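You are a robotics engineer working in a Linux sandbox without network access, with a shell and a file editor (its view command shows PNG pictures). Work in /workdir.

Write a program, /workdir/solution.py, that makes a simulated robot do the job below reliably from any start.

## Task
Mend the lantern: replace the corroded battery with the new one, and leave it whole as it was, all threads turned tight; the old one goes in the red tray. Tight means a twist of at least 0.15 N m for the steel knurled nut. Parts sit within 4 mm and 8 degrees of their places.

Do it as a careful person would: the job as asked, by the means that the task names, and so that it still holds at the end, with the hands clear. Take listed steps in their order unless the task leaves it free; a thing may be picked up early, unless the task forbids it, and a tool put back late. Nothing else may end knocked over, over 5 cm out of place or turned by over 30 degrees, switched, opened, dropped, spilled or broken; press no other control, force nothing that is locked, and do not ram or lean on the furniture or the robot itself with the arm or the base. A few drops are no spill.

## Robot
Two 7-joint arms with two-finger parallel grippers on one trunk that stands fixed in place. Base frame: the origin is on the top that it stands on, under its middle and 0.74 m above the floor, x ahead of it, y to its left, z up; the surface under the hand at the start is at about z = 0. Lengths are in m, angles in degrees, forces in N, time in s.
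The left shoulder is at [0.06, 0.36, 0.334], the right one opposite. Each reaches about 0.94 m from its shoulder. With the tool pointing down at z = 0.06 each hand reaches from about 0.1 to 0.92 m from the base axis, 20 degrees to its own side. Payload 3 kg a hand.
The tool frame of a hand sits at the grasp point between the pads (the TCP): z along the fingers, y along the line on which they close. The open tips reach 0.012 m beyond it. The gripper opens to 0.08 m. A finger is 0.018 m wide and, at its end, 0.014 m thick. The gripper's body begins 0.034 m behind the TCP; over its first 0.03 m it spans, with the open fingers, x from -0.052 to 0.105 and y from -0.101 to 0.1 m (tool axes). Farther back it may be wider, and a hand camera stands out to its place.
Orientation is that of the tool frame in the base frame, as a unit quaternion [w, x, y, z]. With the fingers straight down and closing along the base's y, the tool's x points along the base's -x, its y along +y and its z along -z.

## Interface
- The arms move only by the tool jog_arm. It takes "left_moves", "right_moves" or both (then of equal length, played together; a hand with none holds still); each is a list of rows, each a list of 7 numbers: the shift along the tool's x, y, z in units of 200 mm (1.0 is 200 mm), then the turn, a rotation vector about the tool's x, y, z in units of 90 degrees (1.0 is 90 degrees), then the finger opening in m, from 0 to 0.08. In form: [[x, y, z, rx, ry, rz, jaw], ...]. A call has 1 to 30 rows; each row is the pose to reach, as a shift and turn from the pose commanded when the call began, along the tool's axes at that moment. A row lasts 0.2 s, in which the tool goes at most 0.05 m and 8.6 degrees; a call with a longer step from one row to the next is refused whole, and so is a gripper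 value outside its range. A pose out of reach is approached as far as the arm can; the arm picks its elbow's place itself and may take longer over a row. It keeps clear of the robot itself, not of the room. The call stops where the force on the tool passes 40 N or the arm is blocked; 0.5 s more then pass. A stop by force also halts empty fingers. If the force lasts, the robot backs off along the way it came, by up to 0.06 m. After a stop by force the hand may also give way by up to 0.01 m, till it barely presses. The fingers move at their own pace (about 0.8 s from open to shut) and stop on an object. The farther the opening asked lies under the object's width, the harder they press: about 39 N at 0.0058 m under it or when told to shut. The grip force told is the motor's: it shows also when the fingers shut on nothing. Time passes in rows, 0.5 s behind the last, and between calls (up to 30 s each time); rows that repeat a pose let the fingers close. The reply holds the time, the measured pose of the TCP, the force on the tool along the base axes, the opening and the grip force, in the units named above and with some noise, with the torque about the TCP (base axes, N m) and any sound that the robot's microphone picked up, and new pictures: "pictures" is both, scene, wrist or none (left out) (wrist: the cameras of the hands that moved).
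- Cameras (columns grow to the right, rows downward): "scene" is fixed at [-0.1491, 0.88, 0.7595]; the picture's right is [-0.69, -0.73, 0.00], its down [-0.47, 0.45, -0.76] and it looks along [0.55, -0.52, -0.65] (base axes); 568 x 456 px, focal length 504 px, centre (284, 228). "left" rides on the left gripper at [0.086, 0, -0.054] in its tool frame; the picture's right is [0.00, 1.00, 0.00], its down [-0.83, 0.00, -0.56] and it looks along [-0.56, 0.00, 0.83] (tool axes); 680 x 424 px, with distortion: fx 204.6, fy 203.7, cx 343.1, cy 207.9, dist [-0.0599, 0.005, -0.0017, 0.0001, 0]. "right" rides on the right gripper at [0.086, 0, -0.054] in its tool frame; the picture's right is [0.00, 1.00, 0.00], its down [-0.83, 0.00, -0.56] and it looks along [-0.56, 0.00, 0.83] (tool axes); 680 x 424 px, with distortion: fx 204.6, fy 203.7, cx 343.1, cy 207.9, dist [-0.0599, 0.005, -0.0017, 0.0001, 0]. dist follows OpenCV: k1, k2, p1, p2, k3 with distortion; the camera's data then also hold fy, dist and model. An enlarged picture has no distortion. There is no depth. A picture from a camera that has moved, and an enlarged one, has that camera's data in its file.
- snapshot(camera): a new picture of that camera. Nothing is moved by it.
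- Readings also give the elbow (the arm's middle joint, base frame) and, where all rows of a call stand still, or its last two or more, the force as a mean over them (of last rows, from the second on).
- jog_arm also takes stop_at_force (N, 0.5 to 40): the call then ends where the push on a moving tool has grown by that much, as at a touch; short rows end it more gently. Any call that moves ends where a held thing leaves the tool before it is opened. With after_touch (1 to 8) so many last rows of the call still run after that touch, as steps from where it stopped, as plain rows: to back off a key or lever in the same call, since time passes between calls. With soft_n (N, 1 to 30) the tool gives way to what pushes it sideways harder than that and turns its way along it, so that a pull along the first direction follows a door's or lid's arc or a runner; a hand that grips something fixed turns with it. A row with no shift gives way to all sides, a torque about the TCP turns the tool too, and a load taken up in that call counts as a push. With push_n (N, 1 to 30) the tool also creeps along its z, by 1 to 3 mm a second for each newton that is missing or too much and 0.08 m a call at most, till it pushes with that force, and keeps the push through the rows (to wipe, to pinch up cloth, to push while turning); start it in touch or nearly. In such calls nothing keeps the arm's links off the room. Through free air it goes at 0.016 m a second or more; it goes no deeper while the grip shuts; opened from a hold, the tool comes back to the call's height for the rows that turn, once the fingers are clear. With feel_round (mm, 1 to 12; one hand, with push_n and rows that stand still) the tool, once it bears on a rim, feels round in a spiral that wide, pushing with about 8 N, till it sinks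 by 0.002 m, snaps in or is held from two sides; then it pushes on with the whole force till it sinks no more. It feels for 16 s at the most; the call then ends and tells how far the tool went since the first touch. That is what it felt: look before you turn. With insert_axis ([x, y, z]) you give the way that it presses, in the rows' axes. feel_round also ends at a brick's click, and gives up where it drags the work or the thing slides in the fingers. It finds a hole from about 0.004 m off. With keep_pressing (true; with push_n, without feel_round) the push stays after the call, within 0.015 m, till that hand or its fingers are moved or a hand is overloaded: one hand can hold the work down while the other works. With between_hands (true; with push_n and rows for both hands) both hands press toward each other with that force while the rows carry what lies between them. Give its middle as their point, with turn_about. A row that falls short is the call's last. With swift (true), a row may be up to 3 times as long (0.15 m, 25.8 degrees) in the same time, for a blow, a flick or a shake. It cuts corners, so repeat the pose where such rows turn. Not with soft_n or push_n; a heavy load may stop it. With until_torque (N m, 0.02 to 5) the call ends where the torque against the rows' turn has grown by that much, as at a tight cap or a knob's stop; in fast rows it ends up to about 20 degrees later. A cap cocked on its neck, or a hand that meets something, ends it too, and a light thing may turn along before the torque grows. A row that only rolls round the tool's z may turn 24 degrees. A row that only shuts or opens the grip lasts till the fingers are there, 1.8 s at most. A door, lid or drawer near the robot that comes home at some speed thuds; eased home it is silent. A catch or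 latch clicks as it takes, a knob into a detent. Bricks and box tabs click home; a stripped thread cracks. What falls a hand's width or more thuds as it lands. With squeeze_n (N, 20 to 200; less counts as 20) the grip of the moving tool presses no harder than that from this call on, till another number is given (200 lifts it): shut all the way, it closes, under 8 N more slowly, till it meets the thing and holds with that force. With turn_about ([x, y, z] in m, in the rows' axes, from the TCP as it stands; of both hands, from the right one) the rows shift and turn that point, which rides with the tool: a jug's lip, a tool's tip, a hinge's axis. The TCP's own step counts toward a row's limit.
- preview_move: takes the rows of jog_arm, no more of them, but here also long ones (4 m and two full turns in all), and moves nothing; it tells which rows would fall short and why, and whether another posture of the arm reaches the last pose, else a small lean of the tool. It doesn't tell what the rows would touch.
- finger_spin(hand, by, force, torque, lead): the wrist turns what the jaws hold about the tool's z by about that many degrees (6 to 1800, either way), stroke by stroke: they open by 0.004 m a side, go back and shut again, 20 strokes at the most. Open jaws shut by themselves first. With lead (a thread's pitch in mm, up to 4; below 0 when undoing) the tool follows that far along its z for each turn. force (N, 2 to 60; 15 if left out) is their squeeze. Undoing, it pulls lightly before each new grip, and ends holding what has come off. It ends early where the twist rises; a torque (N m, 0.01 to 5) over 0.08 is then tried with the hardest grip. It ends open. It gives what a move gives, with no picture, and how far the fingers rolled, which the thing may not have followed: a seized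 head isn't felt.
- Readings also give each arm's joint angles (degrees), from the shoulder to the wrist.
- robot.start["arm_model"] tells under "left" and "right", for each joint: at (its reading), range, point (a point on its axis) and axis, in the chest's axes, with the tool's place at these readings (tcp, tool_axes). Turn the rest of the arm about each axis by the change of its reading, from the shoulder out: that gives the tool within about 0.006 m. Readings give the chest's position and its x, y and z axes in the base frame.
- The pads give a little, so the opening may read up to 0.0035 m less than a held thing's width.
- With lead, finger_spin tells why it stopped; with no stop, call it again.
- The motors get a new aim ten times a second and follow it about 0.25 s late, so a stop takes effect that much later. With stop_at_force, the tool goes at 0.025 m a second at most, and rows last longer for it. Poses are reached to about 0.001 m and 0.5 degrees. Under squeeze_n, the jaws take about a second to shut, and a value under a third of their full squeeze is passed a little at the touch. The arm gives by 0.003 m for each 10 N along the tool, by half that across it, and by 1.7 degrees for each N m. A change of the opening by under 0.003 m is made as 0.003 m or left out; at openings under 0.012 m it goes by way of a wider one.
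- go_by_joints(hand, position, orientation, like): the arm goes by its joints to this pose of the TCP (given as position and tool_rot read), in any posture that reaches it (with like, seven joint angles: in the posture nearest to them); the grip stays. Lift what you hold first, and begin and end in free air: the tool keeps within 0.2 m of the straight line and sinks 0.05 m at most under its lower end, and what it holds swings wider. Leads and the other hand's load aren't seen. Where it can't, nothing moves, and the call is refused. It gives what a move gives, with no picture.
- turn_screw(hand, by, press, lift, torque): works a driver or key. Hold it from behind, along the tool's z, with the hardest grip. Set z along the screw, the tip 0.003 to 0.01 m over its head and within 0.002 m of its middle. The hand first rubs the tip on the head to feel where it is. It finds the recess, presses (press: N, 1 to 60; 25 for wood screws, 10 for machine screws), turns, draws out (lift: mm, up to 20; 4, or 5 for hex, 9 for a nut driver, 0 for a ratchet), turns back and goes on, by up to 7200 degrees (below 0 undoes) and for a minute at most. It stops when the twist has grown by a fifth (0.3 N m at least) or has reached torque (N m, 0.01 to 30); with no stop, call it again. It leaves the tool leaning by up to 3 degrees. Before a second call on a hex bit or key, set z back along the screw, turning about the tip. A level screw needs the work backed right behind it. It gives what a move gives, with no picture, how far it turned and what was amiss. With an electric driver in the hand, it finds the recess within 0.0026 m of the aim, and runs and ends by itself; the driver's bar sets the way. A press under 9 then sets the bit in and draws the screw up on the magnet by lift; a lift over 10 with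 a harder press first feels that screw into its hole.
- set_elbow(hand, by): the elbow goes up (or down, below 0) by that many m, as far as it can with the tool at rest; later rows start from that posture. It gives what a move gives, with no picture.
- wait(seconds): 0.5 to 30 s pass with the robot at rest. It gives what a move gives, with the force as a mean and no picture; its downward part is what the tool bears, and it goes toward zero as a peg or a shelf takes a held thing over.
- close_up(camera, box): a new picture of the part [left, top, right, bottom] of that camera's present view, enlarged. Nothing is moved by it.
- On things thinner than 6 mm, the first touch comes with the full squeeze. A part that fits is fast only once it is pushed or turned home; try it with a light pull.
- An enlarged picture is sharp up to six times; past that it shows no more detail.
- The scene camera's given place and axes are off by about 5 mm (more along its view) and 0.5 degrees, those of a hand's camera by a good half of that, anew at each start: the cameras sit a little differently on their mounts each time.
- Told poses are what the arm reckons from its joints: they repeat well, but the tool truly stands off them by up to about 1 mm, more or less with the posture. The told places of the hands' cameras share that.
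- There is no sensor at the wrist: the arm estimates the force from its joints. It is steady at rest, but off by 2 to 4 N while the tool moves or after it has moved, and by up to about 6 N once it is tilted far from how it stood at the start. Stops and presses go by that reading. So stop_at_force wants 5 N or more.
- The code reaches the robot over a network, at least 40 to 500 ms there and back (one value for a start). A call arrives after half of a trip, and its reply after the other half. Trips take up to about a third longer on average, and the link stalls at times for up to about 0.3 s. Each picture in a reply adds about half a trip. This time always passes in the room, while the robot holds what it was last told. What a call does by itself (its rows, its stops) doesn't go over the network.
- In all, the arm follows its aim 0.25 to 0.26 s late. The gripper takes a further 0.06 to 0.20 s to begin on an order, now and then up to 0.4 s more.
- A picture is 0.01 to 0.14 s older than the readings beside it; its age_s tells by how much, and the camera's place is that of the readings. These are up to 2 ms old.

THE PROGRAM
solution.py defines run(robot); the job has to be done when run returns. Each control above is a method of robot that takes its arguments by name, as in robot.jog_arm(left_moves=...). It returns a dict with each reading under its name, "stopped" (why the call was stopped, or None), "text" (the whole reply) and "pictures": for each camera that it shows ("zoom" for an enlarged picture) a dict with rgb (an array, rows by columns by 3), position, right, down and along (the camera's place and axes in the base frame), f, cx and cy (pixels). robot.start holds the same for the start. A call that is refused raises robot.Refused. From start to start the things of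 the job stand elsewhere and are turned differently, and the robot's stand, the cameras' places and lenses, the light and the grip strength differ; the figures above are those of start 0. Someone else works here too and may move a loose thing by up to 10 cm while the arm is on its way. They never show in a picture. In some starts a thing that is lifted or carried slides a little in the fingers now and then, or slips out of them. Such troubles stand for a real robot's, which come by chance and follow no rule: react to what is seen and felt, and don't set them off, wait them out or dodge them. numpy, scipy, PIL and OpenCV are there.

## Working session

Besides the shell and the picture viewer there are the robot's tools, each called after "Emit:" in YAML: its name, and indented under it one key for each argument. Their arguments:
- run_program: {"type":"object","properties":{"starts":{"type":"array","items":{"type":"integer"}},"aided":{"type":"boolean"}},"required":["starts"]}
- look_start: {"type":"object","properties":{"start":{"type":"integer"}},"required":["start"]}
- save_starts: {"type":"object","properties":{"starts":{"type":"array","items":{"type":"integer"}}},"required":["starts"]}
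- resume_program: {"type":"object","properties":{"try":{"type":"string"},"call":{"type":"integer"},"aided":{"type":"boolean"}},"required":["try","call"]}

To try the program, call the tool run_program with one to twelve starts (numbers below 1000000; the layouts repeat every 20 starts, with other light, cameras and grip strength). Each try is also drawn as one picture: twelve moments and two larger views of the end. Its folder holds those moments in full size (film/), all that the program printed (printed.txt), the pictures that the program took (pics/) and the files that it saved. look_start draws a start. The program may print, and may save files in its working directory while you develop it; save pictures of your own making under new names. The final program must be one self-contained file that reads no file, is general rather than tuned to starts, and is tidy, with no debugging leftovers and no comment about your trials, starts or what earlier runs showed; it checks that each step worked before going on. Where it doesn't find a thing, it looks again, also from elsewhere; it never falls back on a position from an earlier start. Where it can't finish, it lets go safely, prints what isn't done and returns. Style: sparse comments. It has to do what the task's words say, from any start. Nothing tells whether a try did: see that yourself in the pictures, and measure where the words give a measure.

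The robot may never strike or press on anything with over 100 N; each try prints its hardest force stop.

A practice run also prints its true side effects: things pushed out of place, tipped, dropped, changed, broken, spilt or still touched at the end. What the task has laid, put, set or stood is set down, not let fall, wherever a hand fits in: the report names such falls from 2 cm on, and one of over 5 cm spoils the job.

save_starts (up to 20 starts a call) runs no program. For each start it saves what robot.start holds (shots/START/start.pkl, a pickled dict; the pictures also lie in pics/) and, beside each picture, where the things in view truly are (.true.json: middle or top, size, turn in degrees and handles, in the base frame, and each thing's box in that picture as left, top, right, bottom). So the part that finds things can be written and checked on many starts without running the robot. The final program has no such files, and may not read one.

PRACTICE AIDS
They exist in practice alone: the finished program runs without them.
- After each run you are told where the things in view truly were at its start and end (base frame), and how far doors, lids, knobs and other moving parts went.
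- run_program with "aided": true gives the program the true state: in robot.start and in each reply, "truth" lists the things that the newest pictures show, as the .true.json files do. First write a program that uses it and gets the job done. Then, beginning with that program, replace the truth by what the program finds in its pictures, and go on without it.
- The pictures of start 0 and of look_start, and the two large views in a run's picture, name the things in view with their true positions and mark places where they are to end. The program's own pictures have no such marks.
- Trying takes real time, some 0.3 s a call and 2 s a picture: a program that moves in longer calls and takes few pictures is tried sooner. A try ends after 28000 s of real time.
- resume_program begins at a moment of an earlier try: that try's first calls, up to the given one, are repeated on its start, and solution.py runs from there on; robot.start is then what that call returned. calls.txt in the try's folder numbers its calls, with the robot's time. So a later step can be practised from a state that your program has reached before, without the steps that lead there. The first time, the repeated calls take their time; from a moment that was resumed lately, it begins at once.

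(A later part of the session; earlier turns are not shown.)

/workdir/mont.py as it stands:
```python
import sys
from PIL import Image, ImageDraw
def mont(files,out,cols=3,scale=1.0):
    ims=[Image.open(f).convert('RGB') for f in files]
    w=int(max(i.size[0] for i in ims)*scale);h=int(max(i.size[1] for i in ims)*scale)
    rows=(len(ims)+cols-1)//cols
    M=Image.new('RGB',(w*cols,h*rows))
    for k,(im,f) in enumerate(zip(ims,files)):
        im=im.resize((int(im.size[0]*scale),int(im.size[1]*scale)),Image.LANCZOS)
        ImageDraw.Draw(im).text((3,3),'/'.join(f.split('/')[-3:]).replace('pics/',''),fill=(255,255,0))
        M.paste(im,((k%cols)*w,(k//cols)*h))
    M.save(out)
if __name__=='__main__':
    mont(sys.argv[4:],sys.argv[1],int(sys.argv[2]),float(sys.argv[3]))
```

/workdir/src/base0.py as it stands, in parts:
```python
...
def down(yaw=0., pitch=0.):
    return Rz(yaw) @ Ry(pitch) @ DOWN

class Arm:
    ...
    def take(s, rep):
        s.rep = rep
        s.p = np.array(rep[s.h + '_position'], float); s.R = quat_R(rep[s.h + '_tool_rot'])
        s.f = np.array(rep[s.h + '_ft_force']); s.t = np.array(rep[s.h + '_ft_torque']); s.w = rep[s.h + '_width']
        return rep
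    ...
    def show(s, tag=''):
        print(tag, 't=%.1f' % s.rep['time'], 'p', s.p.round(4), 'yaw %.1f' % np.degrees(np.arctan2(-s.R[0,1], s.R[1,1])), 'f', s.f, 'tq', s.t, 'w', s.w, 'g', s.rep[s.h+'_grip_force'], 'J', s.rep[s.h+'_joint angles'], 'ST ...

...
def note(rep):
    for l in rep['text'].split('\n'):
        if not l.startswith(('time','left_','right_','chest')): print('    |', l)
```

View /workdir/runs/003_start0/film.png

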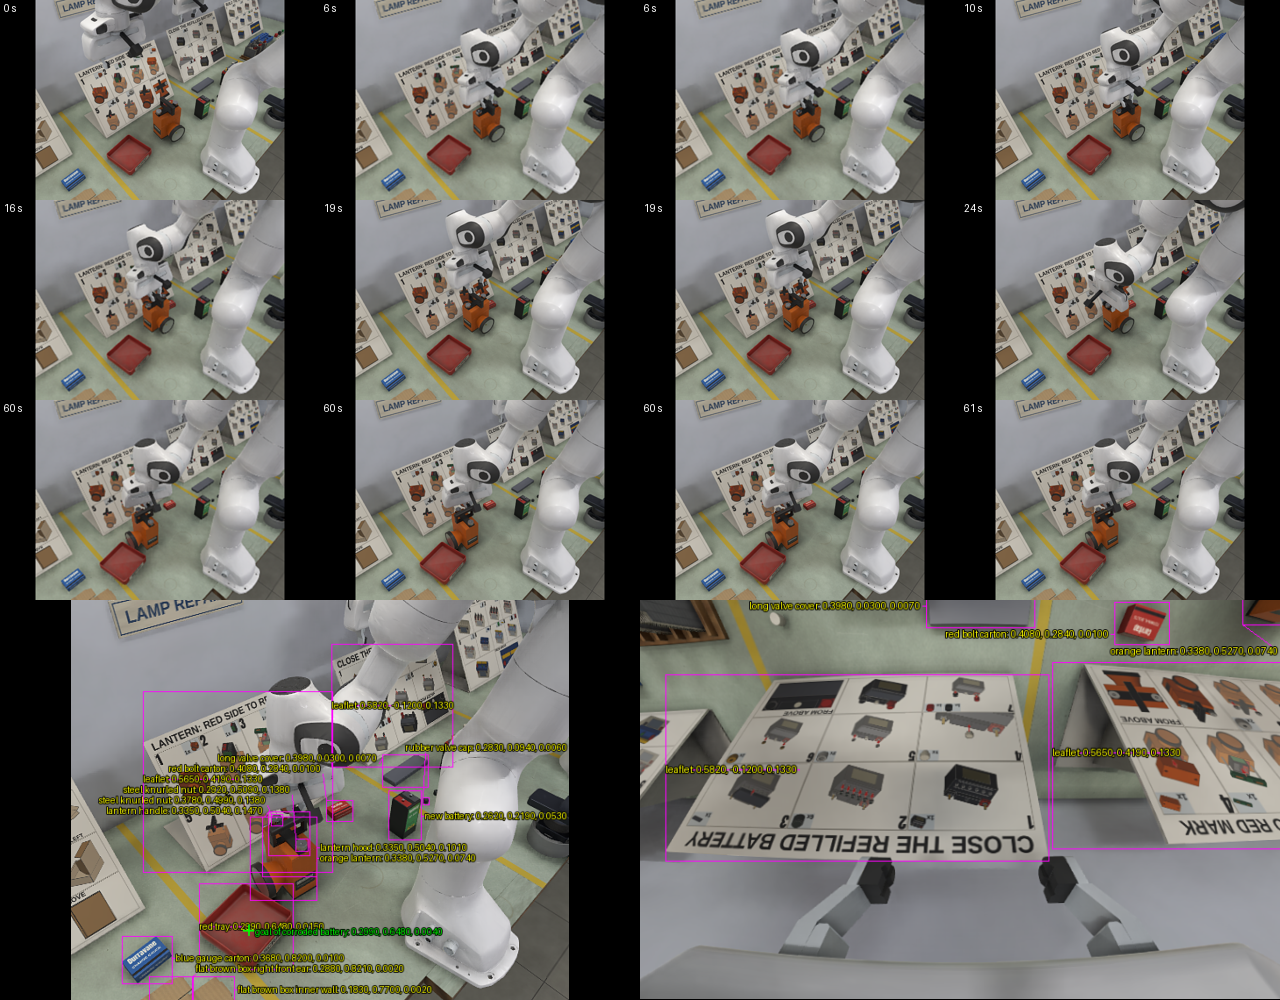

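```bash
cd /workdir; cat runs/003_start0/calls.txt; cat src/base0.py - > solution.py <<'E'

def run(robot):
    L = Arm(robot, 'left')
    def go(*a, **k):
        rep = L.go(*a, **k); L.show(); note(rep); return rep
    def lant():
        rep = robot.snapshot(camera='left')
        print('     ', [(t['name'][:8], t['centre'], t['yaw']) for t in rep['truth'] if 'nut' in t['name'] or 'hood' in t['name']])
    p = L.p.copy()
    go(p, down(-120), jaw=0.032)
    lant()
    go(jaw=0.0, hold=2)
    rep = L.take(robot.wait(seconds=1)); L.show('before'); lant()
    for k in range(4):
        go(p, down(-120 + 4 * (k + 1)), astep=1)
        lant()
    go(jaw=0.032, hold=2)
    go(p, down(-120))
    go(jaw=0.0, hold=2)
    go(hold=6, push_n=20, keep_pressing=True)
    for k in range(6):
        go(None, down(-120 + 8 * (k + 1)), astep=2, push_n=20, keep_pressing=True)
        lant()
    robot.close_up(camera='left', box=[243,200,443,380])
E
```

```text
1 2.1 s jog_arm
2 4.2 s jog_arm
3 6.2 s jog_arm
4 8.1 s wait
5 9.6 s jog_arm
6 11.9 s wait
7 14.2 s jog_arm
8 15.6 s jog_arm
9 17.3 s jog_arm
10 18.5 s jog_arm
11 22.1 s jog_arm
12 24.2 s jog_arm
13 59.6 s finger_spin
14 59.9 s snapshot
15 60.4 s snapshot
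```

Emit:
resume_program:
  try: "003_start0"
  call: 12
  aided: true

```text
start 0: the program ran to its end; ended at 62 s after 30 calls; force stops 0; side effects: ln hood is still touched; ln handle is still touched; picture: runs/004_start0/film.png
truly, at the start (base frame, m): orange lantern middle [0.285, 0.407, 0.074], turned -96.0 degrees; new battery middle [0.262, 0.219, 0.053], turned -92.0 degrees; lantern hood middle [0.308, 0.405, 0.101], turned -96.0 degrees; lantern handle middle [0.308, 0.405, 0.147], turned -96.0 degrees; steel knurled nut middle [0.313, 0.447, 0.138], turned -96.0 degrees; steel knurled nut middle [0.304, 0.362, 0.138], turned -96.0 degrees; scrap tray top [0.312, 0.608, 0.004], turned -81.0 degrees; leaflet middle [0.582, -0.12, 0.133], turned -90.0 degrees; long valve cover middle [0.398, 0.03, 0.007], turned -90.0 degrees; leaflet middle [0.546, 0.417, 0.133], turned -90.0 degrees; red tray middle [0.312, 0.608, 0.015], turned -81.0 degrees; refilled battery middle [0.298, -0.12, 0.058], turned -90.0 degrees; rubber valve cap middle [0.283, 0.002, 0.006], turned -90.0 degrees; rubber valve cap middle [0.283, 0.048, 0.006], turned -90.0 degrees; rubber valve cap middle [0.283, 0.094, 0.006], turned -90.0 degrees
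truly, at the end (base frame, m): orange lantern middle [0.363, 0.397, 0.074], turned -74.0 degrees; new battery middle [0.262, 0.219, 0.053], turned -92.0 degrees; lantern hood middle [0.385, 0.403, 0.101], turned -74.0 degrees; lantern handle middle [0.385, 0.403, 0.147], turned -74.0 degrees; steel knurled nut middle [0.374, 0.444, 0.138], turned -74.0 degrees; steel knurled nut middle [0.397, 0.361, 0.138], turned -74.0 degrees; scrap tray top [0.312, 0.608, 0.004], turned -81.0 degrees; leaflet middle [0.546, 0.417, 0.133], turned -90.0 degrees; red tray middle [0.312, 0.608, 0.015], turned -81.0 degrees; red bolt carton middle [0.408, 0.284, 0.01], turned -98.0 degrees; leaflet middle [0.582, -0.12, 0.133], turned -90.0 degrees; long valve cover middle [0.398, 0.03, 0.007], turned -90.0 degrees; blue gauge carton middle [0.368, 0.82, 0.01], turned -86.0 degrees; rubber valve cap middle [0.283, 0.094, 0.006], turned -90.0 degrees; flat brown box inner wall middle [0.183, 0.77, 0.002], turned to 0.0 degrees (shut 90.0, open 0.0); flat brown box right front ear middle [0.288, 0.821, 0.002], turned to -0.0 degrees (shut 90.0, open 0.0)
truly, parts that move: flat brown box inner wall turns from 90 (shut) to 0 (open) degrees: 0 at the start, 0 to 0 on the way, 0 at the end; flat brown box right front ear turns from 90 (shut) to 0 (open) degrees: -0 at the start, -0 to -0 on the way, -0 at the end; flat brown box wall top turns from 90 (shut) to 0 (open) degrees: -0 at the start, -0 to -0 on the way, -0 at the end
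a turn about the tool's z of: [120.0, -300.0]
 t=47.7 p [0.3704 0.4531 0.1405] yaw -119.7 f [-2.8 -1.8 18.7] tq [0.   0.22 0.18] w 0.0248 g 38.9 J [0.3, -15.6, -20.6, 169.7, -12.8, 25.3, -127.7] STOP None
    | left joints allow a turn about the tool's z of: [110.0, -300.0]
 t=49.4 p [0.3702 0.4545 0.1396] yaw -112.4 f [-3.1  4.  16.4] tq [ 0.06  0.04 -0.04] w 0.0238 g 39.0 J [-0.8, -15.1, -19.5, 169.6, -12.0, 25.2, -121.2] STOP None
    | left joints allow a turn about the tool's z of: [120.0, -290.0]
      [('lantern ', [0.357, 0.404, 0.101], -104.0), ('steel kn', [0.367, 0.446, 0.138], -104.0), ('steel kn', [0.346, 0.362, 0.138], -104.0)]
 t=51.8 p [0.37   0.4542 0.1379] yaw -104.4 f [-4.4  1.9 19.8] tq [-0.16  0.22 -0.21] w 0.0231 g 38.9 J [-1.4, -14.8, -18.7, 169.7, -10.1, 24.7, -114.7] STOP None
    | left joints allow a turn about the tool's z of: [130.0, -280.0]
      [('lantern ', [0.357, 0.403, 0.101], -104.0), ('steel kn', [0.367, 0.445, 0.138], -103.0), ('steel kn', [0.347, 0.361, 0.138], -103.0)]
 t=54.1 p [0.3702 0.4529 0.1375] yaw -96.3 f [-2.  -2.8 18.8] tq [-0.2   0.07 -0.29] w 0.0231 g 38.7 J [-2.7, -14.6, -16.8, 169.7, -9.9, 24.6, -106.3] STOP None
    | left joints allow a turn about the tool's z of: [140.0, -270.0]
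      [('lantern ', [0.363, 0.401, 0.101], -98.0), ('steel kn', [0.369, 0.443, 0.138], -98.0), ('steel kn', [0.357, 0.358, 0.138], -98.0)]
 t=56.5 p [0.3707 0.4529 0.1375] yaw -87.7 f [-1.3 -1.6 18.9] tq [ 0.01  0.17 -0.43] w 0.0231 g 39.3 J [-4.0, -14.4, -15.2, 169.7, -9.2, 24.4, -98.1] STOP None
    | left joints allow a turn about the tool's z of: [150.0, -270.0]
      [('lantern ', [0.371, 0.4, 0.101], -90.0), ('steel kn', [0.371, 0.444, 0.138], -90.0), ('steel kn', [0.371, 0.358, 0.138], -90.0)]
 t=58.7 p [0.3712 0.453  0.1376] yaw -80.3 f [-3.4 -0.5 21.5] tq [-0.05  0.2  -0.3 ] w 0.0231 g 39.0 J [-5.0, -14.3, -14.0, 169.6, -8.3, 24.4, -91.3] STOP None
    | left joints allow a turn about the tool's z of: [160.0, -260.0]
      [('lantern ', [0.378, 0.401, 0.101], -83.0), ('steel kn', [0.372, 0.444, 0.138], -83.0), ('steel kn', [0.383, 0.358, 0.138], -83.0)]
 t=61.1 p [0.3713 0.4533 0.1376] yaw -72.2 f [-2.9 -0.9 21. ] tq [-0.47  0.02 -0.47] w 0.0232 g 38.7 J [-6.2, -14.2, -12.5, 169.6, -7.7, 24.4, -83.5] STOP None
    | left joints allow a turn about the tool's z of: [160.0, -250.0]
      [('lantern ', [0.385, 0.403, 0.101], -75.0), ('steel kn', [0.374, 0.444, 0.138], -75.0), ('steel kn', [0.396, 0.361, 0.138], -75.0)]
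```

```bash
cd /workdir; grep -v 'joints allow' runs/004_start0/printed.txt | cut -c1-250 | head -24; ls runs/004_start0/pics; cd runs/004_start0/pics; python3 /workdir/mont.py /workdir/v/a.png 2 1.3 $(ls *.png | grep -v 000_ | sed -n '1p;2p;3p;6p;7p;8p') $(ls *.png | tail -2)
```

```text
 t=26.8 p [0.3696 0.453  0.1414] yaw -120.3 f [ 0.7 -0.3 -1.3] tq [ 0.09 -0.01 -0.07] w 0.0299 g 4.8 J [0.1, -15.8, -20.3, 169.5, -12.5, 26.2, -128.4] STOP None
      [('lantern ', [0.363, 0.407, 0.101], -95.0), ('steel kn', [0.367, 0.45, 0.138], -95.0), ('steel kn', [0.359, 0.364, 0.138], -95.0)]
 t=28.9 p [0.3694 0.4529 0.1413] yaw -120.1 f [-0.8 -0.7 -0.7] tq [-0.06  0.14 -0.05] w 0.0232 g 38.7 J [0.1, -15.8, -20.3, 169.5, -12.5, 26.2, -128.3] STOP None
before t=30.8 p [0.3694 0.4529 0.1413] yaw -120.3 f [-0.7 -0.8 -0.8] tq [-0.06  0.14 -0.05] w 0.0232 g 39.3 J [0.1, -15.8, -20.3, 169.5, -12.5, 26.2, -128.3] STOP None
      [('lantern ', [0.346, 0.407, 0.101], -117.0), ('steel kn', [0.365, 0.445, 0.138], -117.0), ('steel kn', [0.326, 0.368, 0.138], -117.0)]
 t=33.2 p [0.3699 0.4538 0.1413] yaw -116.1 f [-0.8  0.9  2.7] tq [-0.11 -0.07 -0.21] w 0.0231 g 38.6 J [-0.6, -15.8, -19.6, 169.7, -12.1, 25.7, -124.6] STOP None
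      [('lantern ', [0.348, 0.406, 0.101], -114.0), ('steel kn', [0.366, 0.445, 0.138], -114.0), ('steel kn', [0.33, 0.367, 0.138], -114.0)]
 t=35.5 p [0.369  0.453  0.1413] yaw -112.2 f [-0.5  2.1  2.9] tq [-0.2   0.11 -0.21] w 0.0231 g 38.7 J [-1.2, -15.9, -18.9, 169.8, -11.7, 25.6, -121.0] STOP None
      [('lantern ', [0.35, 0.405, 0.101], -111.0), ('steel kn', [0.365, 0.445, 0.138], -111.0), ('steel kn', [0.335, 0.364, 0.138], -111.0)]
 t=37.9 p [0.3695 0.4524 0.1411] yaw -108.0 f [-1.   0.2  3.1] tq [-0.04  0.   -0.25] w 0.0231 g 39.6 J [-1.6, -15.7, -18.2, 169.7, -10.9, 25.7, -117.3] STOP None
      [('lantern ', [0.354, 0.403, 0.101], -107.0), ('steel kn', [0.367, 0.444, 0.138], -107.0), ('steel kn', [0.342, 0.361, 0.138], -107.0)]
 t=40.1 p [0.37   0.4534 0.1413] yaw -103.9 f [-0.9 -0.5  2.3] tq [-0.07  0.02 -0.16] w 0.0231 g 38.7 J [-2.4, -15.6, -17.4, 169.8, -10.9, 25.4, -113.3] STOP None
      [('lantern ', [0.358, 0.403, 0.101], -103.0), ('steel kn', [0.368, 0.445, 0.138], -103.0), ('steel kn', [0.348, 0.361, 0.138], -103.0)]
 t=42.3 p [0.37   0.4534 0.1403] yaw -103.4 f [-0.1  0.6 -0.6] tq [-0.05 -0.05  0.04] w 0.0321 g 0.0 J [-2.5, -15.4, -17.3, 169.8, -10.8, 25.1, -112.8] STOP None
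 t=43.7 p [0.3691 0.4522 0.1409] yaw -120.1 f [-0.6 -0.8 -0.7] tq [ 0.04 -0.02  0.04] w 0.0321 g 0.0 J [0.2, -15.9, -20.5, 169.9, -13.0, 25.5, -128.0] STOP None
 t=45.4 p [0.3694 0.4524 0.141 ] yaw -119.7 f [ 1.1 -0.9 -0.3] tq [-0.02 -0.12  0.18] w 0.0255 g 38.6 J [0.2, -15.9, -20.4, 169.9, -12.9, 25.4, -127.6] STOP None
 t=47.7 p [0.3704 0.4531 0.1405] yaw -119.7 f [-2.8 -1.8 18.7] tq [0.   0.22 0.18] w 0.0248 g 38.9 J [0.3, -15.6, -20.6, 169.7, -12.8, 25.3, -127.7] STOP None
 t=49.4 p [0.3702 0.4545 0.1396] yaw -112.4 f [-3.1  4.  16.4] tq [ 0.06  0.04 -0.04] w 0.0238 g 39.0 J [-0.8, -15.1, -19.5, 169.6, -12.0, 25.2, -121.2] STOP None
      [('lantern ', [0.357, 0.404, 0.101], -104.0), ('steel kn', [0.367, 0.446, 0.138], -104.0), ('steel kn', [0.346, 0.362, 0.138], -104.0)]
 t=51.8 p [0.37   0.4542 0.1379] yaw -104.4 f [-4.4  1.9 19.8] tq [-0.16  0.22 -0.21] w 0.0231 g 38.9 J [-1.4, -14.8, -18.7, 169.7, -10.1, 24.7, -114.7] STOP None
      [('lantern ', [0.357, 0.403, 0.101], -104.0), ('steel kn', [0.367, 0.445, 0.138], -103.0), ('steel kn', [0.347, 0.361, 0.138], -103.0)]
 t=54.1 p [0.3702 0.4529 0.1375] yaw -96.3 f [-2.  -2.8 18.8] tq [-0.2   0.07 -0.29] w 0.0231 g 38.7 J [-2.7, -14.6, -16.8, 169.7, -9.9, 24.6, -106.3] STOP None
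      [('lantern ', [0.363, 0.401, 0.101], -98.0), ('steel kn', [0.369, 0.443, 0.138], -98.0), ('steel kn', [0.357, 0.358, 0.138], -98.0)]
 t=56.5 p [0.3707 0.4529 0.1375] yaw -87.7 f [-1.3 -1.6 18.9] tq [ 0.01  0.17 -0.43] w 0.0231 g 39.3 J [-4.0, -14.4, -15.2, 169.7, -9.2, 24.4, -98.1] STOP None
016_left.json
016_left.png
016_scene.json
016_scene.png
018_left.json
018_left.png
022_left.json
022_left.png
024_left.json
024_left.png
026_left.json
026_left.png
029_left.json
029_left.png
031_left.json
031_left.png
039_left.json
039_left.png
041_left.json
041_left.png
044_left.json
044_left.png
046_left.json
046_left.png
048_left.json
048_left.png
051_left.json
051_left.png
052_zoom.json
052_zoom.png
```

View /workdir/v/a.png

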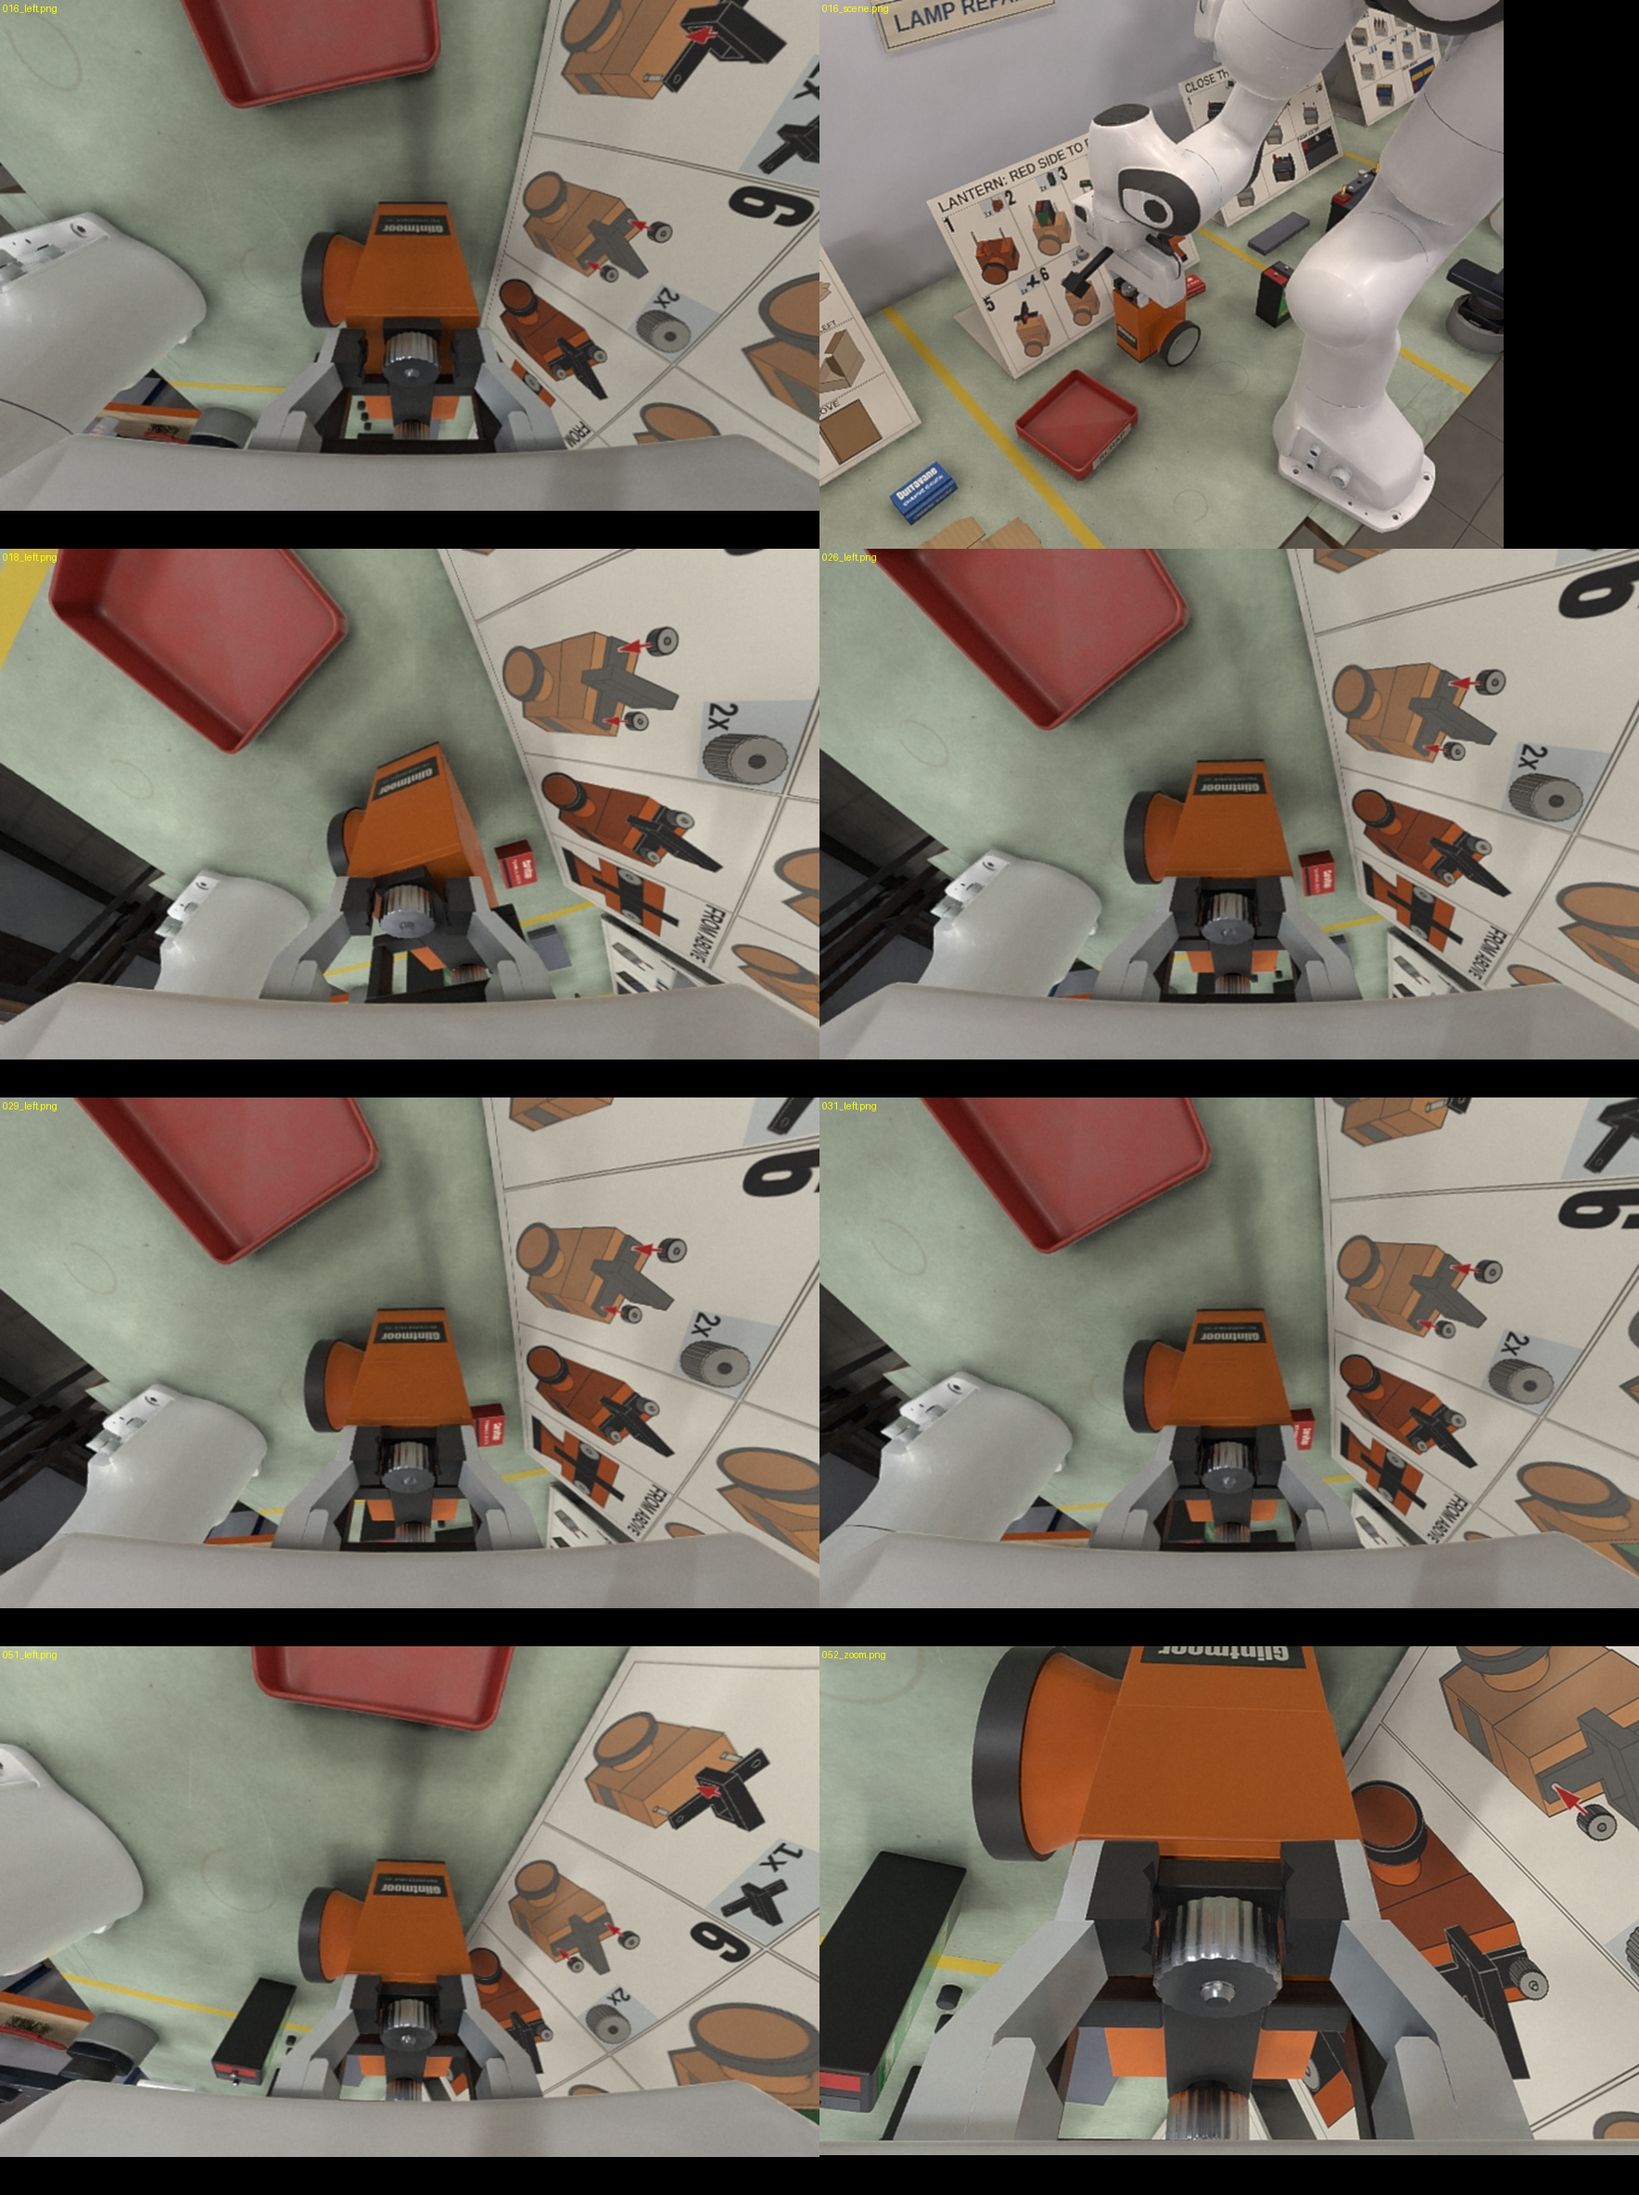

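```bash
cd /workdir; sed -i "s/if not l.startswith(('time','left_','right_','chest')): print/if not l.startswith(('time','left_','right_','chest')) and 'joints allow' not in l: print/" src/base0.py; cat src/base0.py - > solution.py <<'E'

def run(robot):
    L = Arm(robot, 'left')
    def go(*a, **k):
        rep = L.go(*a, **k); L.show(); note(rep); return rep
    def lant():
        rep = robot.snapshot(camera='left')
        print('     ', [(t['name'][:8], t['centre'], t['yaw']) for t in rep['truth'] if 'nut' in t['name'] or 'hood' in t['name']])
    p = np.array([0.370, 0.453, 0.1465])
    go(p, jaw=0.032)
    go(p, down(-120), jaw=0.032)
    lant()
    go(jaw=0.0, hold=2)
    rep = L.take(robot.wait(seconds=1)); L.show('before'); lant()
    for k in range(6):
        go(p, down(-120 + 4 * (k + 1)), astep=1)
        lant()
    go(p, down(-60), astep=4); lant()
    go(jaw=0.032, hold=2)
    go(p, down(-120))
    go(jaw=0.0, hold=2)
    go(p, down(-30), astep=4); lant()
    go(p, down(0), astep=4); lant()
    go(p, down(30), astep=4); lant()
    go(jaw=0.030, hold=2)
    go(p, down(-60), astep=4); lant()
    robot.close_up(camera='left', box=[243,200,443,380])
E
```

```text
(no output)
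```

Emit:
resume_program:
  try: "003_start0"
  call: 12
  aided: true

```text
start 0: the program ran to its end; ended at 77 s after 33 calls; force stops 0; side effects: none; picture: runs/005_start0/film.png
truly, at the start (base frame, m): orange lantern middle [0.285, 0.407, 0.074], turned -96.0 degrees; new battery middle [0.262, 0.219, 0.053], turned -92.0 degrees; lantern hood middle [0.308, 0.405, 0.101], turned -96.0 degrees; lantern handle middle [0.308, 0.405, 0.147], turned -96.0 degrees; steel knurled nut middle [0.313, 0.447, 0.138], turned -96.0 degrees; steel knurled nut middle [0.304, 0.362, 0.138], turned -96.0 degrees; scrap tray top [0.312, 0.608, 0.004], turned -81.0 degrees; leaflet middle [0.582, -0.12, 0.133], turned -90.0 degrees; long valve cover middle [0.398, 0.03, 0.007], turned -90.0 degrees; leaflet middle [0.546, 0.417, 0.133], turned -90.0 degrees; red tray middle [0.312, 0.608, 0.015], turned -81.0 degrees; refilled battery middle [0.298, -0.12, 0.058], turned -90.0 degrees; rubber valve cap middle [0.283, 0.002, 0.006], turned -90.0 degrees; rubber valve cap middle [0.283, 0.048, 0.006], turned -90.0 degrees; rubber valve cap middle [0.283, 0.094, 0.006], turned -90.0 degrees
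truly, at the end (base frame, m): orange lantern middle [0.397, 0.41, 0.074], turned -29.0 degrees; new battery middle [0.262, 0.219, 0.053], turned -92.0 degrees; lantern hood middle [0.408, 0.43, 0.102], turned -28.0 degrees; lantern handle middle [0.408, 0.43, 0.147], turned -29.0 degrees; steel knurled nut middle [0.37, 0.45, 0.138], turned 120.0 degrees; steel knurled nut middle [0.446, 0.409, 0.138], turned -28.0 degrees; scrap tray top [0.312, 0.608, 0.004], turned -81.0 degrees; leaflet middle [0.564, 0.42, 0.133], turned -90.0 degrees; red tray middle [0.312, 0.608, 0.015], turned -81.0 degrees; red bolt carton middle [0.408, 0.284, 0.01], turned -98.0 degrees; leaflet middle [0.582, -0.12, 0.133], turned -90.0 degrees; long valve cover middle [0.398, 0.03, 0.007], turned -90.0 degrees; blue gauge carton middle [0.368, 0.82, 0.01], turned -86.0 degrees; rubber valve cap middle [0.283, 0.094, 0.006], turned -90.0 degrees; flat brown box inner wall middle [0.183, 0.77, 0.002], turned to 0.0 degrees (shut 90.0, open 0.0); flat brown box right front ear middle [0.288, 0.821, 0.002], turned to -0.0 degrees (shut 90.0, open 0.0)
truly, parts that move: flat brown box inner wall turns from 90 (shut) to 0 (open) degrees: 0 at the start, 0 to 0 on the way, 0 at the end; flat brown box right front ear turns from 90 (shut) to 0 (open) degrees: -0 at the start, -0 to -0 on the way, -0 at the end
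 -88.0), ('steel kn', [0.369, 0.453, 0.138], -70.0), ('steel kn', [0.372, 0.367, 0.138], -88.0)]
 t=46.1 p [0.37   0.4527 0.1467] yaw -96.0 f [ 0.1  1.  -1.6] tq [-0.04  0.13 -0.1 ] w 0.0211 g 39.1 J [-3.6, -16.8, -15.9, 169.6, -9.7, 27.0, -106.2] STOP None
      [('lantern ', [0.371, 0.41, 0.102], -88.0), ('steel kn', [0.37, 0.453, 0.139], -67.0), ('steel kn', [0.372, 0.367, 0.138], -88.0)]
 t=49.5 p [0.3697 0.4533 0.1463] yaw -59.9 f [ 0.6 -1.4 -3.1] tq [0.23 0.14 0.17] w 0.0211 g 39.0 J [-9.2, -16.4, -9.3, 169.7, -5.8, 26.7, -72.7] STOP None
      [('lantern ', [0.371, 0.41, 0.102], -88.0), ('steel kn', [0.369, 0.453, 0.138], -31.0), ('steel kn', [0.372, 0.367, 0.138], -88.0)]
 t=52.7 p [0.3704 0.4527 0.1462] yaw -60.0 f [ 1.   0.6 -1.4] tq [-0.23  0.09 -0.1 ] w 0.0321 g 0.0 J [-9.0, -16.3, -9.2, 169.6, -5.8, 26.7, -72.7] STOP None
 t=55.1 p [0.3701 0.4536 0.1466] yaw -120.4 f [ 0.5  1.1 -0.7] tq [-0.09  0.1  -0.02] w 0.0321 g 0.0 J [-1.4, -17.0, -18.7, 169.7, -12.3, 26.8, -128.8] STOP None
 t=56.8 p [0.3701 0.4537 0.1466] yaw -120.2 f [ 0.5  1.1 -0.8] tq [-0.1   0.09  0.  ] w 0.021 g 38.5 J [-1.5, -16.9, -18.7, 169.6, -12.2, 26.9, -128.6] STOP None
 t=62.3 p [0.3697 0.4522 0.1468] yaw -29.9 f [-1.   0.  -1.1] tq [-0.04 -0.01 -0.11] w 0.021 g 39.5 J [-14.6, -16.4, -2.5, 169.9, -1.5, 26.5, -45.5] STOP None
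      [('lantern ', [0.372, 0.409, 0.102], -87.0), ('steel kn', [0.369, 0.452, 0.138], 60.0), ('steel kn', [0.374, 0.366, 0.138], -87.0)]
 t=65.3 p [0.3696 0.4526 0.1468] yaw -0.0 f [-0.8 -0.2 -1.5] tq [-0.45 -0.38 -0.1 ] w 0.021 g 39.3 J [-18.9, -16.5, 2.7, 170.0, 2.2, 26.3, -18.3] STOP None
      [('lantern ', [0.392, 0.416, 0.102], -58.0), ('steel kn', [0.369, 0.453, 0.138], 90.0), ('steel kn', [0.415, 0.379, 0.138], -58.0)]
 t=68.3 p [0.3705 0.4533 0.1468] yaw 29.5 f [-1.5 -1.9  0.2] tq [-0.22 -0.44 -0.27] w 0.021 g 39.1 J [-23.2, -16.5, 7.9, 169.9, 5.6, 26.2, 9.0] STOP None
      [('lantern ', [0.408, 0.432, 0.102], -30.0), ('steel kn', [0.37, 0.453, 0.138], 119.0), ('steel kn', [0.445, 0.411, 0.138], -29.0)]
 t=70.5 p [0.3698 0.4539 0.1469] yaw 29.9 f [-4.8  1.1  2.1] tq [-0.36 -0.45 -0.1 ] w 0.0297 g 0.1 J [-23.5, -16.4, 8.0, 169.7, 5.4, 26.8, 9.3] STOP None
 t=75.9 p [0.3707 0.4531 0.1454] yaw -60.1 f [-0.7  0.4 -1.5] tq [-0.13  0.04 -0.06] w 0.03 g 0.1 J [-9.2, -16.0, -9.0, 169.5, -6.2, 26.6, -72.4] STOP None
      [('lantern ', [0.408, 0.43, 0.102], -28.0), ('steel kn', [0.37, 0.45, 0.138], 120.0), ('steel kn', [0.446, 0.409, 0.138], -28.0)]
```

```bash
cd /workdir; cat runs/005_start0/printed.txt | sed 's/ J \[.*\] STOP/ /' | cut -c1-250
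```

```text
 t=26.1 p [0.3701 0.4538 0.1466] yaw -89.8 f [ 0.5 -0.1 -0.7] tq [ 0.02 -0.01 -0.2 ] w 0.0324 g 0.1  None
 t=27.8 p [0.3701 0.453  0.146 ] yaw -120.1 f [-0.2 -0.2 -1.1] tq [ 0.09  0.02 -0.01] w 0.0324 g 0.1  None
      [('lantern ', [0.37, 0.41, 0.101], -90.0), ('steel kn', [0.37, 0.453, 0.138], -90.0), ('steel kn', [0.37, 0.367, 0.138], -90.0)]
 t=30.0 p [0.3703 0.4532 0.1459] yaw -119.9 f [ 1.3  0.  -1. ] tq [0.12 0.07 0.01] w 0.0211 g 39.3  None
before t=31.8 p [0.3703 0.4532 0.1459] yaw -119.7 f [ 1.1  0.2 -0.9] tq [ 0.19  0.08 -0.01] w 0.0211 g 38.6  None
      [('lantern ', [0.37, 0.41, 0.101], -90.0), ('steel kn', [0.37, 0.453, 0.138], -90.0), ('steel kn', [0.37, 0.367, 0.138], -90.0)]
 t=34.8 p [0.3695 0.4526 0.1461] yaw -116.5 f [ 0.5 -1.  -2.4] tq [0.08 0.08 0.05] w 0.0211 g 39.3  None
      [('lantern ', [0.37, 0.409, 0.102], -89.0), ('steel kn', [0.369, 0.452, 0.138], -87.0), ('steel kn', [0.37, 0.366, 0.138], -89.0)]
 t=37.2 p [0.3703 0.4532 0.1467] yaw -111.9 f [-0.4 -0.6 -1.8] tq [-0.35 -0.01 -0.08] w 0.0211 g 39.3  None
      [('lantern ', [0.371, 0.41, 0.102], -89.0), ('steel kn', [0.37, 0.453, 0.139], -82.0), ('steel kn', [0.372, 0.367, 0.138], -89.0)]
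 t=39.4 p [0.3702 0.4534 0.1467] yaw -108.1 f [-0.3  1.8 -0.5] tq [-0.04 -0.07 -0.11] w 0.0211 g 39.3  None
      [('lantern ', [0.371, 0.411, 0.102], -89.0), ('steel kn', [0.37, 0.453, 0.139], -79.0), ('steel kn', [0.372, 0.367, 0.138], -89.0)]
 t=41.8 p [0.3697 0.4528 0.1466] yaw -103.8 f [-0.1  2.2  0.2] tq [-0.18  0.05 -0.01] w 0.0211 g 38.9  None
      [('lantern ', [0.371, 0.41, 0.102], -88.0), ('steel kn', [0.369, 0.453, 0.139], -74.0), ('steel kn', [0.372, 0.367, 0.138], -88.0)]
 t=43.9 p [0.3699 0.4529 0.1465] yaw -100.0 f [-0.5  0.7  0.1] tq [-0.13 -0.15 -0.1 ] w 0.0211 g 39.0  None
      [('lantern ', [0.371, 0.41, 0.102], -88.0), ('steel kn', [0.369, 0.453, 0.138], -70.0), ('steel kn', [0.372, 0.367, 0.138], -88.0)]
 t=46.1 p [0.37   0.4527 0.1467] yaw -96.0 f [ 0.1  1.  -1.6] tq [-0.04  0.13 -0.1 ] w 0.0211 g 39.1  None
      [('lantern ', [0.371, 0.41, 0.102], -88.0), ('steel kn', [0.37, 0.453, 0.139], -67.0), ('steel kn', [0.372, 0.367, 0.138], -88.0)]
 t=49.5 p [0.3697 0.4533 0.1463] yaw -59.9 f [ 0.6 -1.4 -3.1] tq [0.23 0.14 0.17] w 0.0211 g 39.0  None
      [('lantern ', [0.371, 0.41, 0.102], -88.0), ('steel kn', [0.369, 0.453, 0.138], -31.0), ('steel kn', [0.372, 0.367, 0.138], -88.0)]
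 t=52.7 p [0.3704 0.4527 0.1462] yaw -60.0 f [ 1.   0.6 -1.4] tq [-0.23  0.09 -0.1 ] w 0.0321 g 0.0  None
 t=55.1 p [0.3701 0.4536 0.1466] yaw -120.4 f [ 0.5  1.1 -0.7] tq [-0.09  0.1  -0.02] w 0.0321 g 0.0  None
 t=56.8 p [0.3701 0.4537 0.1466] yaw -120.2 f [ 0.5  1.1 -0.8] tq [-0.1   0.09  0.  ] w 0.021 g 38.5  None
 t=62.3 p [0.3697 0.4522 0.1468] yaw -29.9 f [-1.   0.  -1.1] tq [-0.04 -0.01 -0.11] w 0.021 g 39.5  None
      [('lantern ', [0.372, 0.409, 0.102], -87.0), ('steel kn', [0.369, 0.452, 0.138], 60.0), ('steel kn', [0.374, 0.366, 0.138], -87.0)]
 t=65.3 p [0.3696 0.4526 0.1468] yaw -0.0 f [-0.8 -0.2 -1.5] tq [-0.45 -0.38 -0.1 ] w 0.021 g 39.3  None
      [('lantern ', [0.392, 0.416, 0.102], -58.0), ('steel kn', [0.369, 0.453, 0.138], 90.0), ('steel kn', [0.415, 0.379, 0.138], -58.0)]
 t=68.3 p [0.3705 0.4533 0.1468] yaw 29.5 f [-1.5 -1.9  0.2] tq [-0.22 -0.44 -0.27] w 0.021 g 39.1  None
      [('lantern ', [0.408, 0.432, 0.102], -30.0), ('steel kn', [0.37, 0.453, 0.138], 119.0), ('steel kn', [0.445, 0.411, 0.138], -29.0)]
 t=70.5 p [0.3698 0.4539 0.1469] yaw 29.9 f [-4.8  1.1  2.1] tq [-0.36 -0.45 -0.1 ] w 0.0297 g 0.1  None
 t=75.9 p [0.3707 0.4531 0.1454] yaw -60.1 f [-0.7  0.4 -1.5] tq [-0.13  0.04 -0.06] w 0.03 g 0.1  None
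      [('lantern ', [0.408, 0.43, 0.102], -28.0), ('steel kn', [0.37, 0.45, 0.138], 120.0), ('steel kn', [0.446, 0.409, 0.138], -28.0)]
```

```bash
cd /workdir; cat src/base0.py - > solution.py <<'E'

def run(robot):
    L = Arm(robot, 'left')
    def go(*a, **k):
        rep = L.go(*a, **k); L.show(); note(rep); return rep
    def lant(rep):
        print('     ', [(t['name'][:8], t['centre'], t['yaw'], t['tilt']) for t in rep['truth'] if 'nut' in t['name'] or 'hood' in t['name']])
        return max([t for t in rep['truth'] if 'nut' in t['name']], key=lambda t: t['centre'][1])
    p = np.array([0.370, 0.453, 0.1465])
    go(p, jaw=0.032)
    go(p, down(-128), jaw=0.029)
    t0 = time.time()
    for k in range(14):
        seq = []
        for s in range(3):
            seq += [(p, down(-128), 0.0)] + [(p, down(-128 + 19 * j), 0.0) for j in (1, 2, 3, 4)] + [(p, down(-52), 0.029)] + [(p, down(-52 - 19 * j), 0.029) for j in (1, 2, 3, 4)]
        if k == 0 or True:
            L.p, L.R = p0 if k else p.copy(), down(-128)
        rows = [L.rows([(a, b)], j)[0] for a, b, j in seq]
        rep = L.take(robot.jog_arm(left_moves=rows)); L.show(k); note(rep)
        n = lant(rep)
        p0 = p.copy()
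        dz = n['centre'][2] + 0.0085 - p[2]
        if dz > 0.0009:
            p = p + [0, 0, dz]; L.go(p, down(-128), jaw=0.029); p0 = p.copy()
        if rep['stopped'] or n['centre'][2] > 0.152: break
    print('real', time.time() - t0)
    robot.close_up(camera='left', box=[243,200,443,380])
E
```

```text
(no output)
```

Emit:
resume_program:
  try: "003_start0"
  call: 12
  aided: true

```text
start 0: the program ran to its end; ended at 162 s after 23 calls; force stops 0; side effects: none; picture: runs/006_start0/film.png
truly, at the start (base frame, m): orange lantern middle [0.285, 0.407, 0.074], turned -96.0 degrees; new battery middle [0.262, 0.219, 0.053], turned -92.0 degrees; lantern hood middle [0.308, 0.405, 0.101], turned -96.0 degrees; lantern handle middle [0.308, 0.405, 0.147], turned -96.0 degrees; steel knurled nut middle [0.313, 0.447, 0.138], turned -96.0 degrees; steel knurled nut middle [0.304, 0.362, 0.138], turned -96.0 degrees; scrap tray top [0.312, 0.608, 0.004], turned -81.0 degrees; leaflet middle [0.582, -0.12, 0.133], turned -90.0 degrees; long valve cover middle [0.398, 0.03, 0.007], turned -90.0 degrees; leaflet middle [0.546, 0.417, 0.133], turned -90.0 degrees; red tray middle [0.312, 0.608, 0.015], turned -81.0 degrees; refilled battery middle [0.298, -0.12, 0.058], turned -90.0 degrees; rubber valve cap middle [0.283, 0.002, 0.006], turned -90.0 degrees; rubber valve cap middle [0.283, 0.048, 0.006], turned -90.0 degrees; rubber valve cap middle [0.283, 0.094, 0.006], turned -90.0 degrees
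truly, at the end (base frame, m): orange lantern middle [0.349, 0.409, 0.074], turned -86.0 degrees; new battery middle [0.262, 0.219, 0.053], turned -92.0 degrees; lantern hood middle [0.372, 0.41, 0.102], turned -86.0 degrees; lantern handle middle [0.372, 0.41, 0.147], turned -86.0 degrees; steel knurled nut middle [0.369, 0.453, 0.144], turned 143.0 degrees; steel knurled nut middle [0.375, 0.367, 0.138], turned -86.0 degrees; scrap tray top [0.312, 0.608, 0.004], turned -81.0 degrees; leaflet middle [0.546, 0.417, 0.133], turned -90.0 degrees; red tray middle [0.312, 0.608, 0.015], turned -81.0 degrees; red bolt carton middle [0.408, 0.284, 0.01], turned -98.0 degrees; leaflet middle [0.582, -0.12, 0.133], turned -90.0 degrees; long valve cover middle [0.398, 0.03, 0.007], turned -90.0 degrees; blue gauge carton middle [0.368, 0.82, 0.01], turned -86.0 degrees; rubber valve cap middle [0.283, 0.094, 0.006], turned -90.0 degrees; flat brown box inner wall middle [0.183, 0.77, 0.002], turned to 0.0 degrees (shut 90.0, open 0.0); flat brown box right front ear middle [0.288, 0.821, 0.002], turned to -0.0 degrees (shut 90.0, open 0.0)
truly, parts that move: flat brown box inner wall turns from 90 (shut) to 0 (open) degrees: 0 at the start, 0 to 0 on the way, 0 at the end; flat brown box right front ear turns from 90 (shut) to 0 (open) degrees: -0 at the start, -0 to -0 on the way, -0 at the end
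.0, 0)]
6 t=95.6 p [0.3699 0.4529 0.1507] yaw -127.9 f [-0.9  0.3 -0.3] tq [-0.11  0.06  0.17] w 0.0286 g 0.1 J [0.0, -18.1, -20.3, 169.5, -13.5, 28.2, -135.3] STOP None
      [('lantern ', [0.371, 0.41, 0.102], -88.0, 0), ('steel kn', [0.37, 0.453, 0.142], -5.0, 0), ('steel kn', [0.373, 0.367, 0.138], -88.0, 0)]
7 t=104.5 p [0.3698 0.4531 0.1504] yaw -127.9 f [-0.5  0.4 -0.5] tq [-0.03 -0.01  0.09] w 0.029 g 0.0 J [0.1, -18.0, -20.4, 169.5, -13.6, 28.2, -135.3] STOP None
      [('lantern ', [0.371, 0.41, 0.102], -88.0, 0), ('steel kn', [0.37, 0.453, 0.143], -147.0, 0), ('steel kn', [0.373, 0.367, 0.138], -88.0, 0)]
8 t=115.0 p [0.3703 0.4534 0.1518] yaw -127.9 f [ 0.  -0.7  0.4] tq [-0.06 -0.07  0.05] w 0.0287 g 0.1 J [0.1, -18.3, -20.5, 169.4, -13.1, 28.4, -135.7] STOP None
      [('lantern ', [0.372, 0.411, 0.102], -87.0, 0), ('steel kn', [0.37, 0.454, 0.143], 81.0, 0), ('steel kn', [0.374, 0.368, 0.138], -87.0, 0)]
9 t=124.1 p [0.3703 0.4534 0.1518] yaw -128.0 f [0.3 0.6 0.1] tq [-0.12 -0.02 -0.05] w 0.029 g 0.0 J [0.4, -18.3, -20.8, 169.4, -13.3, 28.5, -135.8] STOP None
      [('lantern ', [0.372, 0.411, 0.102], -87.0, 0), ('steel kn', [0.37, 0.454, 0.144], -56.0, 0), ('steel kn', [0.374, 0.368, 0.138], -87.0, 0)]
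10 t=134.2 p [0.3697 0.4529 0.1523] yaw -127.9 f [ 0.  -0.4 -0.2] tq [0.01 0.03 0.21] w 0.0286 g 0.1 J [0.4, -18.5, -20.8, 169.5, -13.5, 28.5, -135.5] STOP None
      [('lantern ', [0.373, 0.411, 0.102], -87.0, 0), ('steel kn', [0.371, 0.454, 0.144], 173.0, 0), ('steel kn', [0.375, 0.368, 0.138], -87.0, 0)]
11 t=143.1 p [0.3698 0.4525 0.1524] yaw -128.0 f [ 0.8 -0.1 -0.6] tq [-0.07  0.01  0.09] w 0.0289 g 0.0 J [0.3, -18.5, -20.6, 169.4, -13.3, 28.6, -135.6] STOP None
      [('lantern ', [0.373, 0.411, 0.102], -87.0, 0), ('steel kn', [0.37, 0.454, 0.144], 46.0, 0), ('steel kn', [0.375, 0.368, 0.138], -87.0, 0)]
12 t=152.8 p [0.3702 0.4525 0.1524] yaw -128.0 f [0.2 0.1 0.2] tq [-0.01 -0.02  0.13] w 0.029 g 0.1 J [0.2, -18.5, -20.6, 169.5, -13.3, 28.4, -135.6] STOP None
      [('lantern ', [0.373, 0.411, 0.102], -87.0, 0), ('steel kn', [0.37, 0.454, 0.144], -84.0, 0), ('steel kn', [0.375, 0.368, 0.138], -86.0, 0)]
13 t=161.7 p [0.37   0.4525 0.1528] yaw -127.9 f [-0.7  0.3 -0.2] tq [-0.22 -0.17  0.02] w 0.0286 g 0.0 J [-0.1, -18.6, -20.2, 169.5, -13.3, 28.5, -135.5] STOP None
      [('lantern ', [0.372, 0.41, 0.102], -86.0, 0), ('steel kn', [0.369, 0.453, 0.144], 143.0, 0), ('steel kn', [0.375, 0.367, 0.138], -86.0, 0)]
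real 169.1839063167572
```

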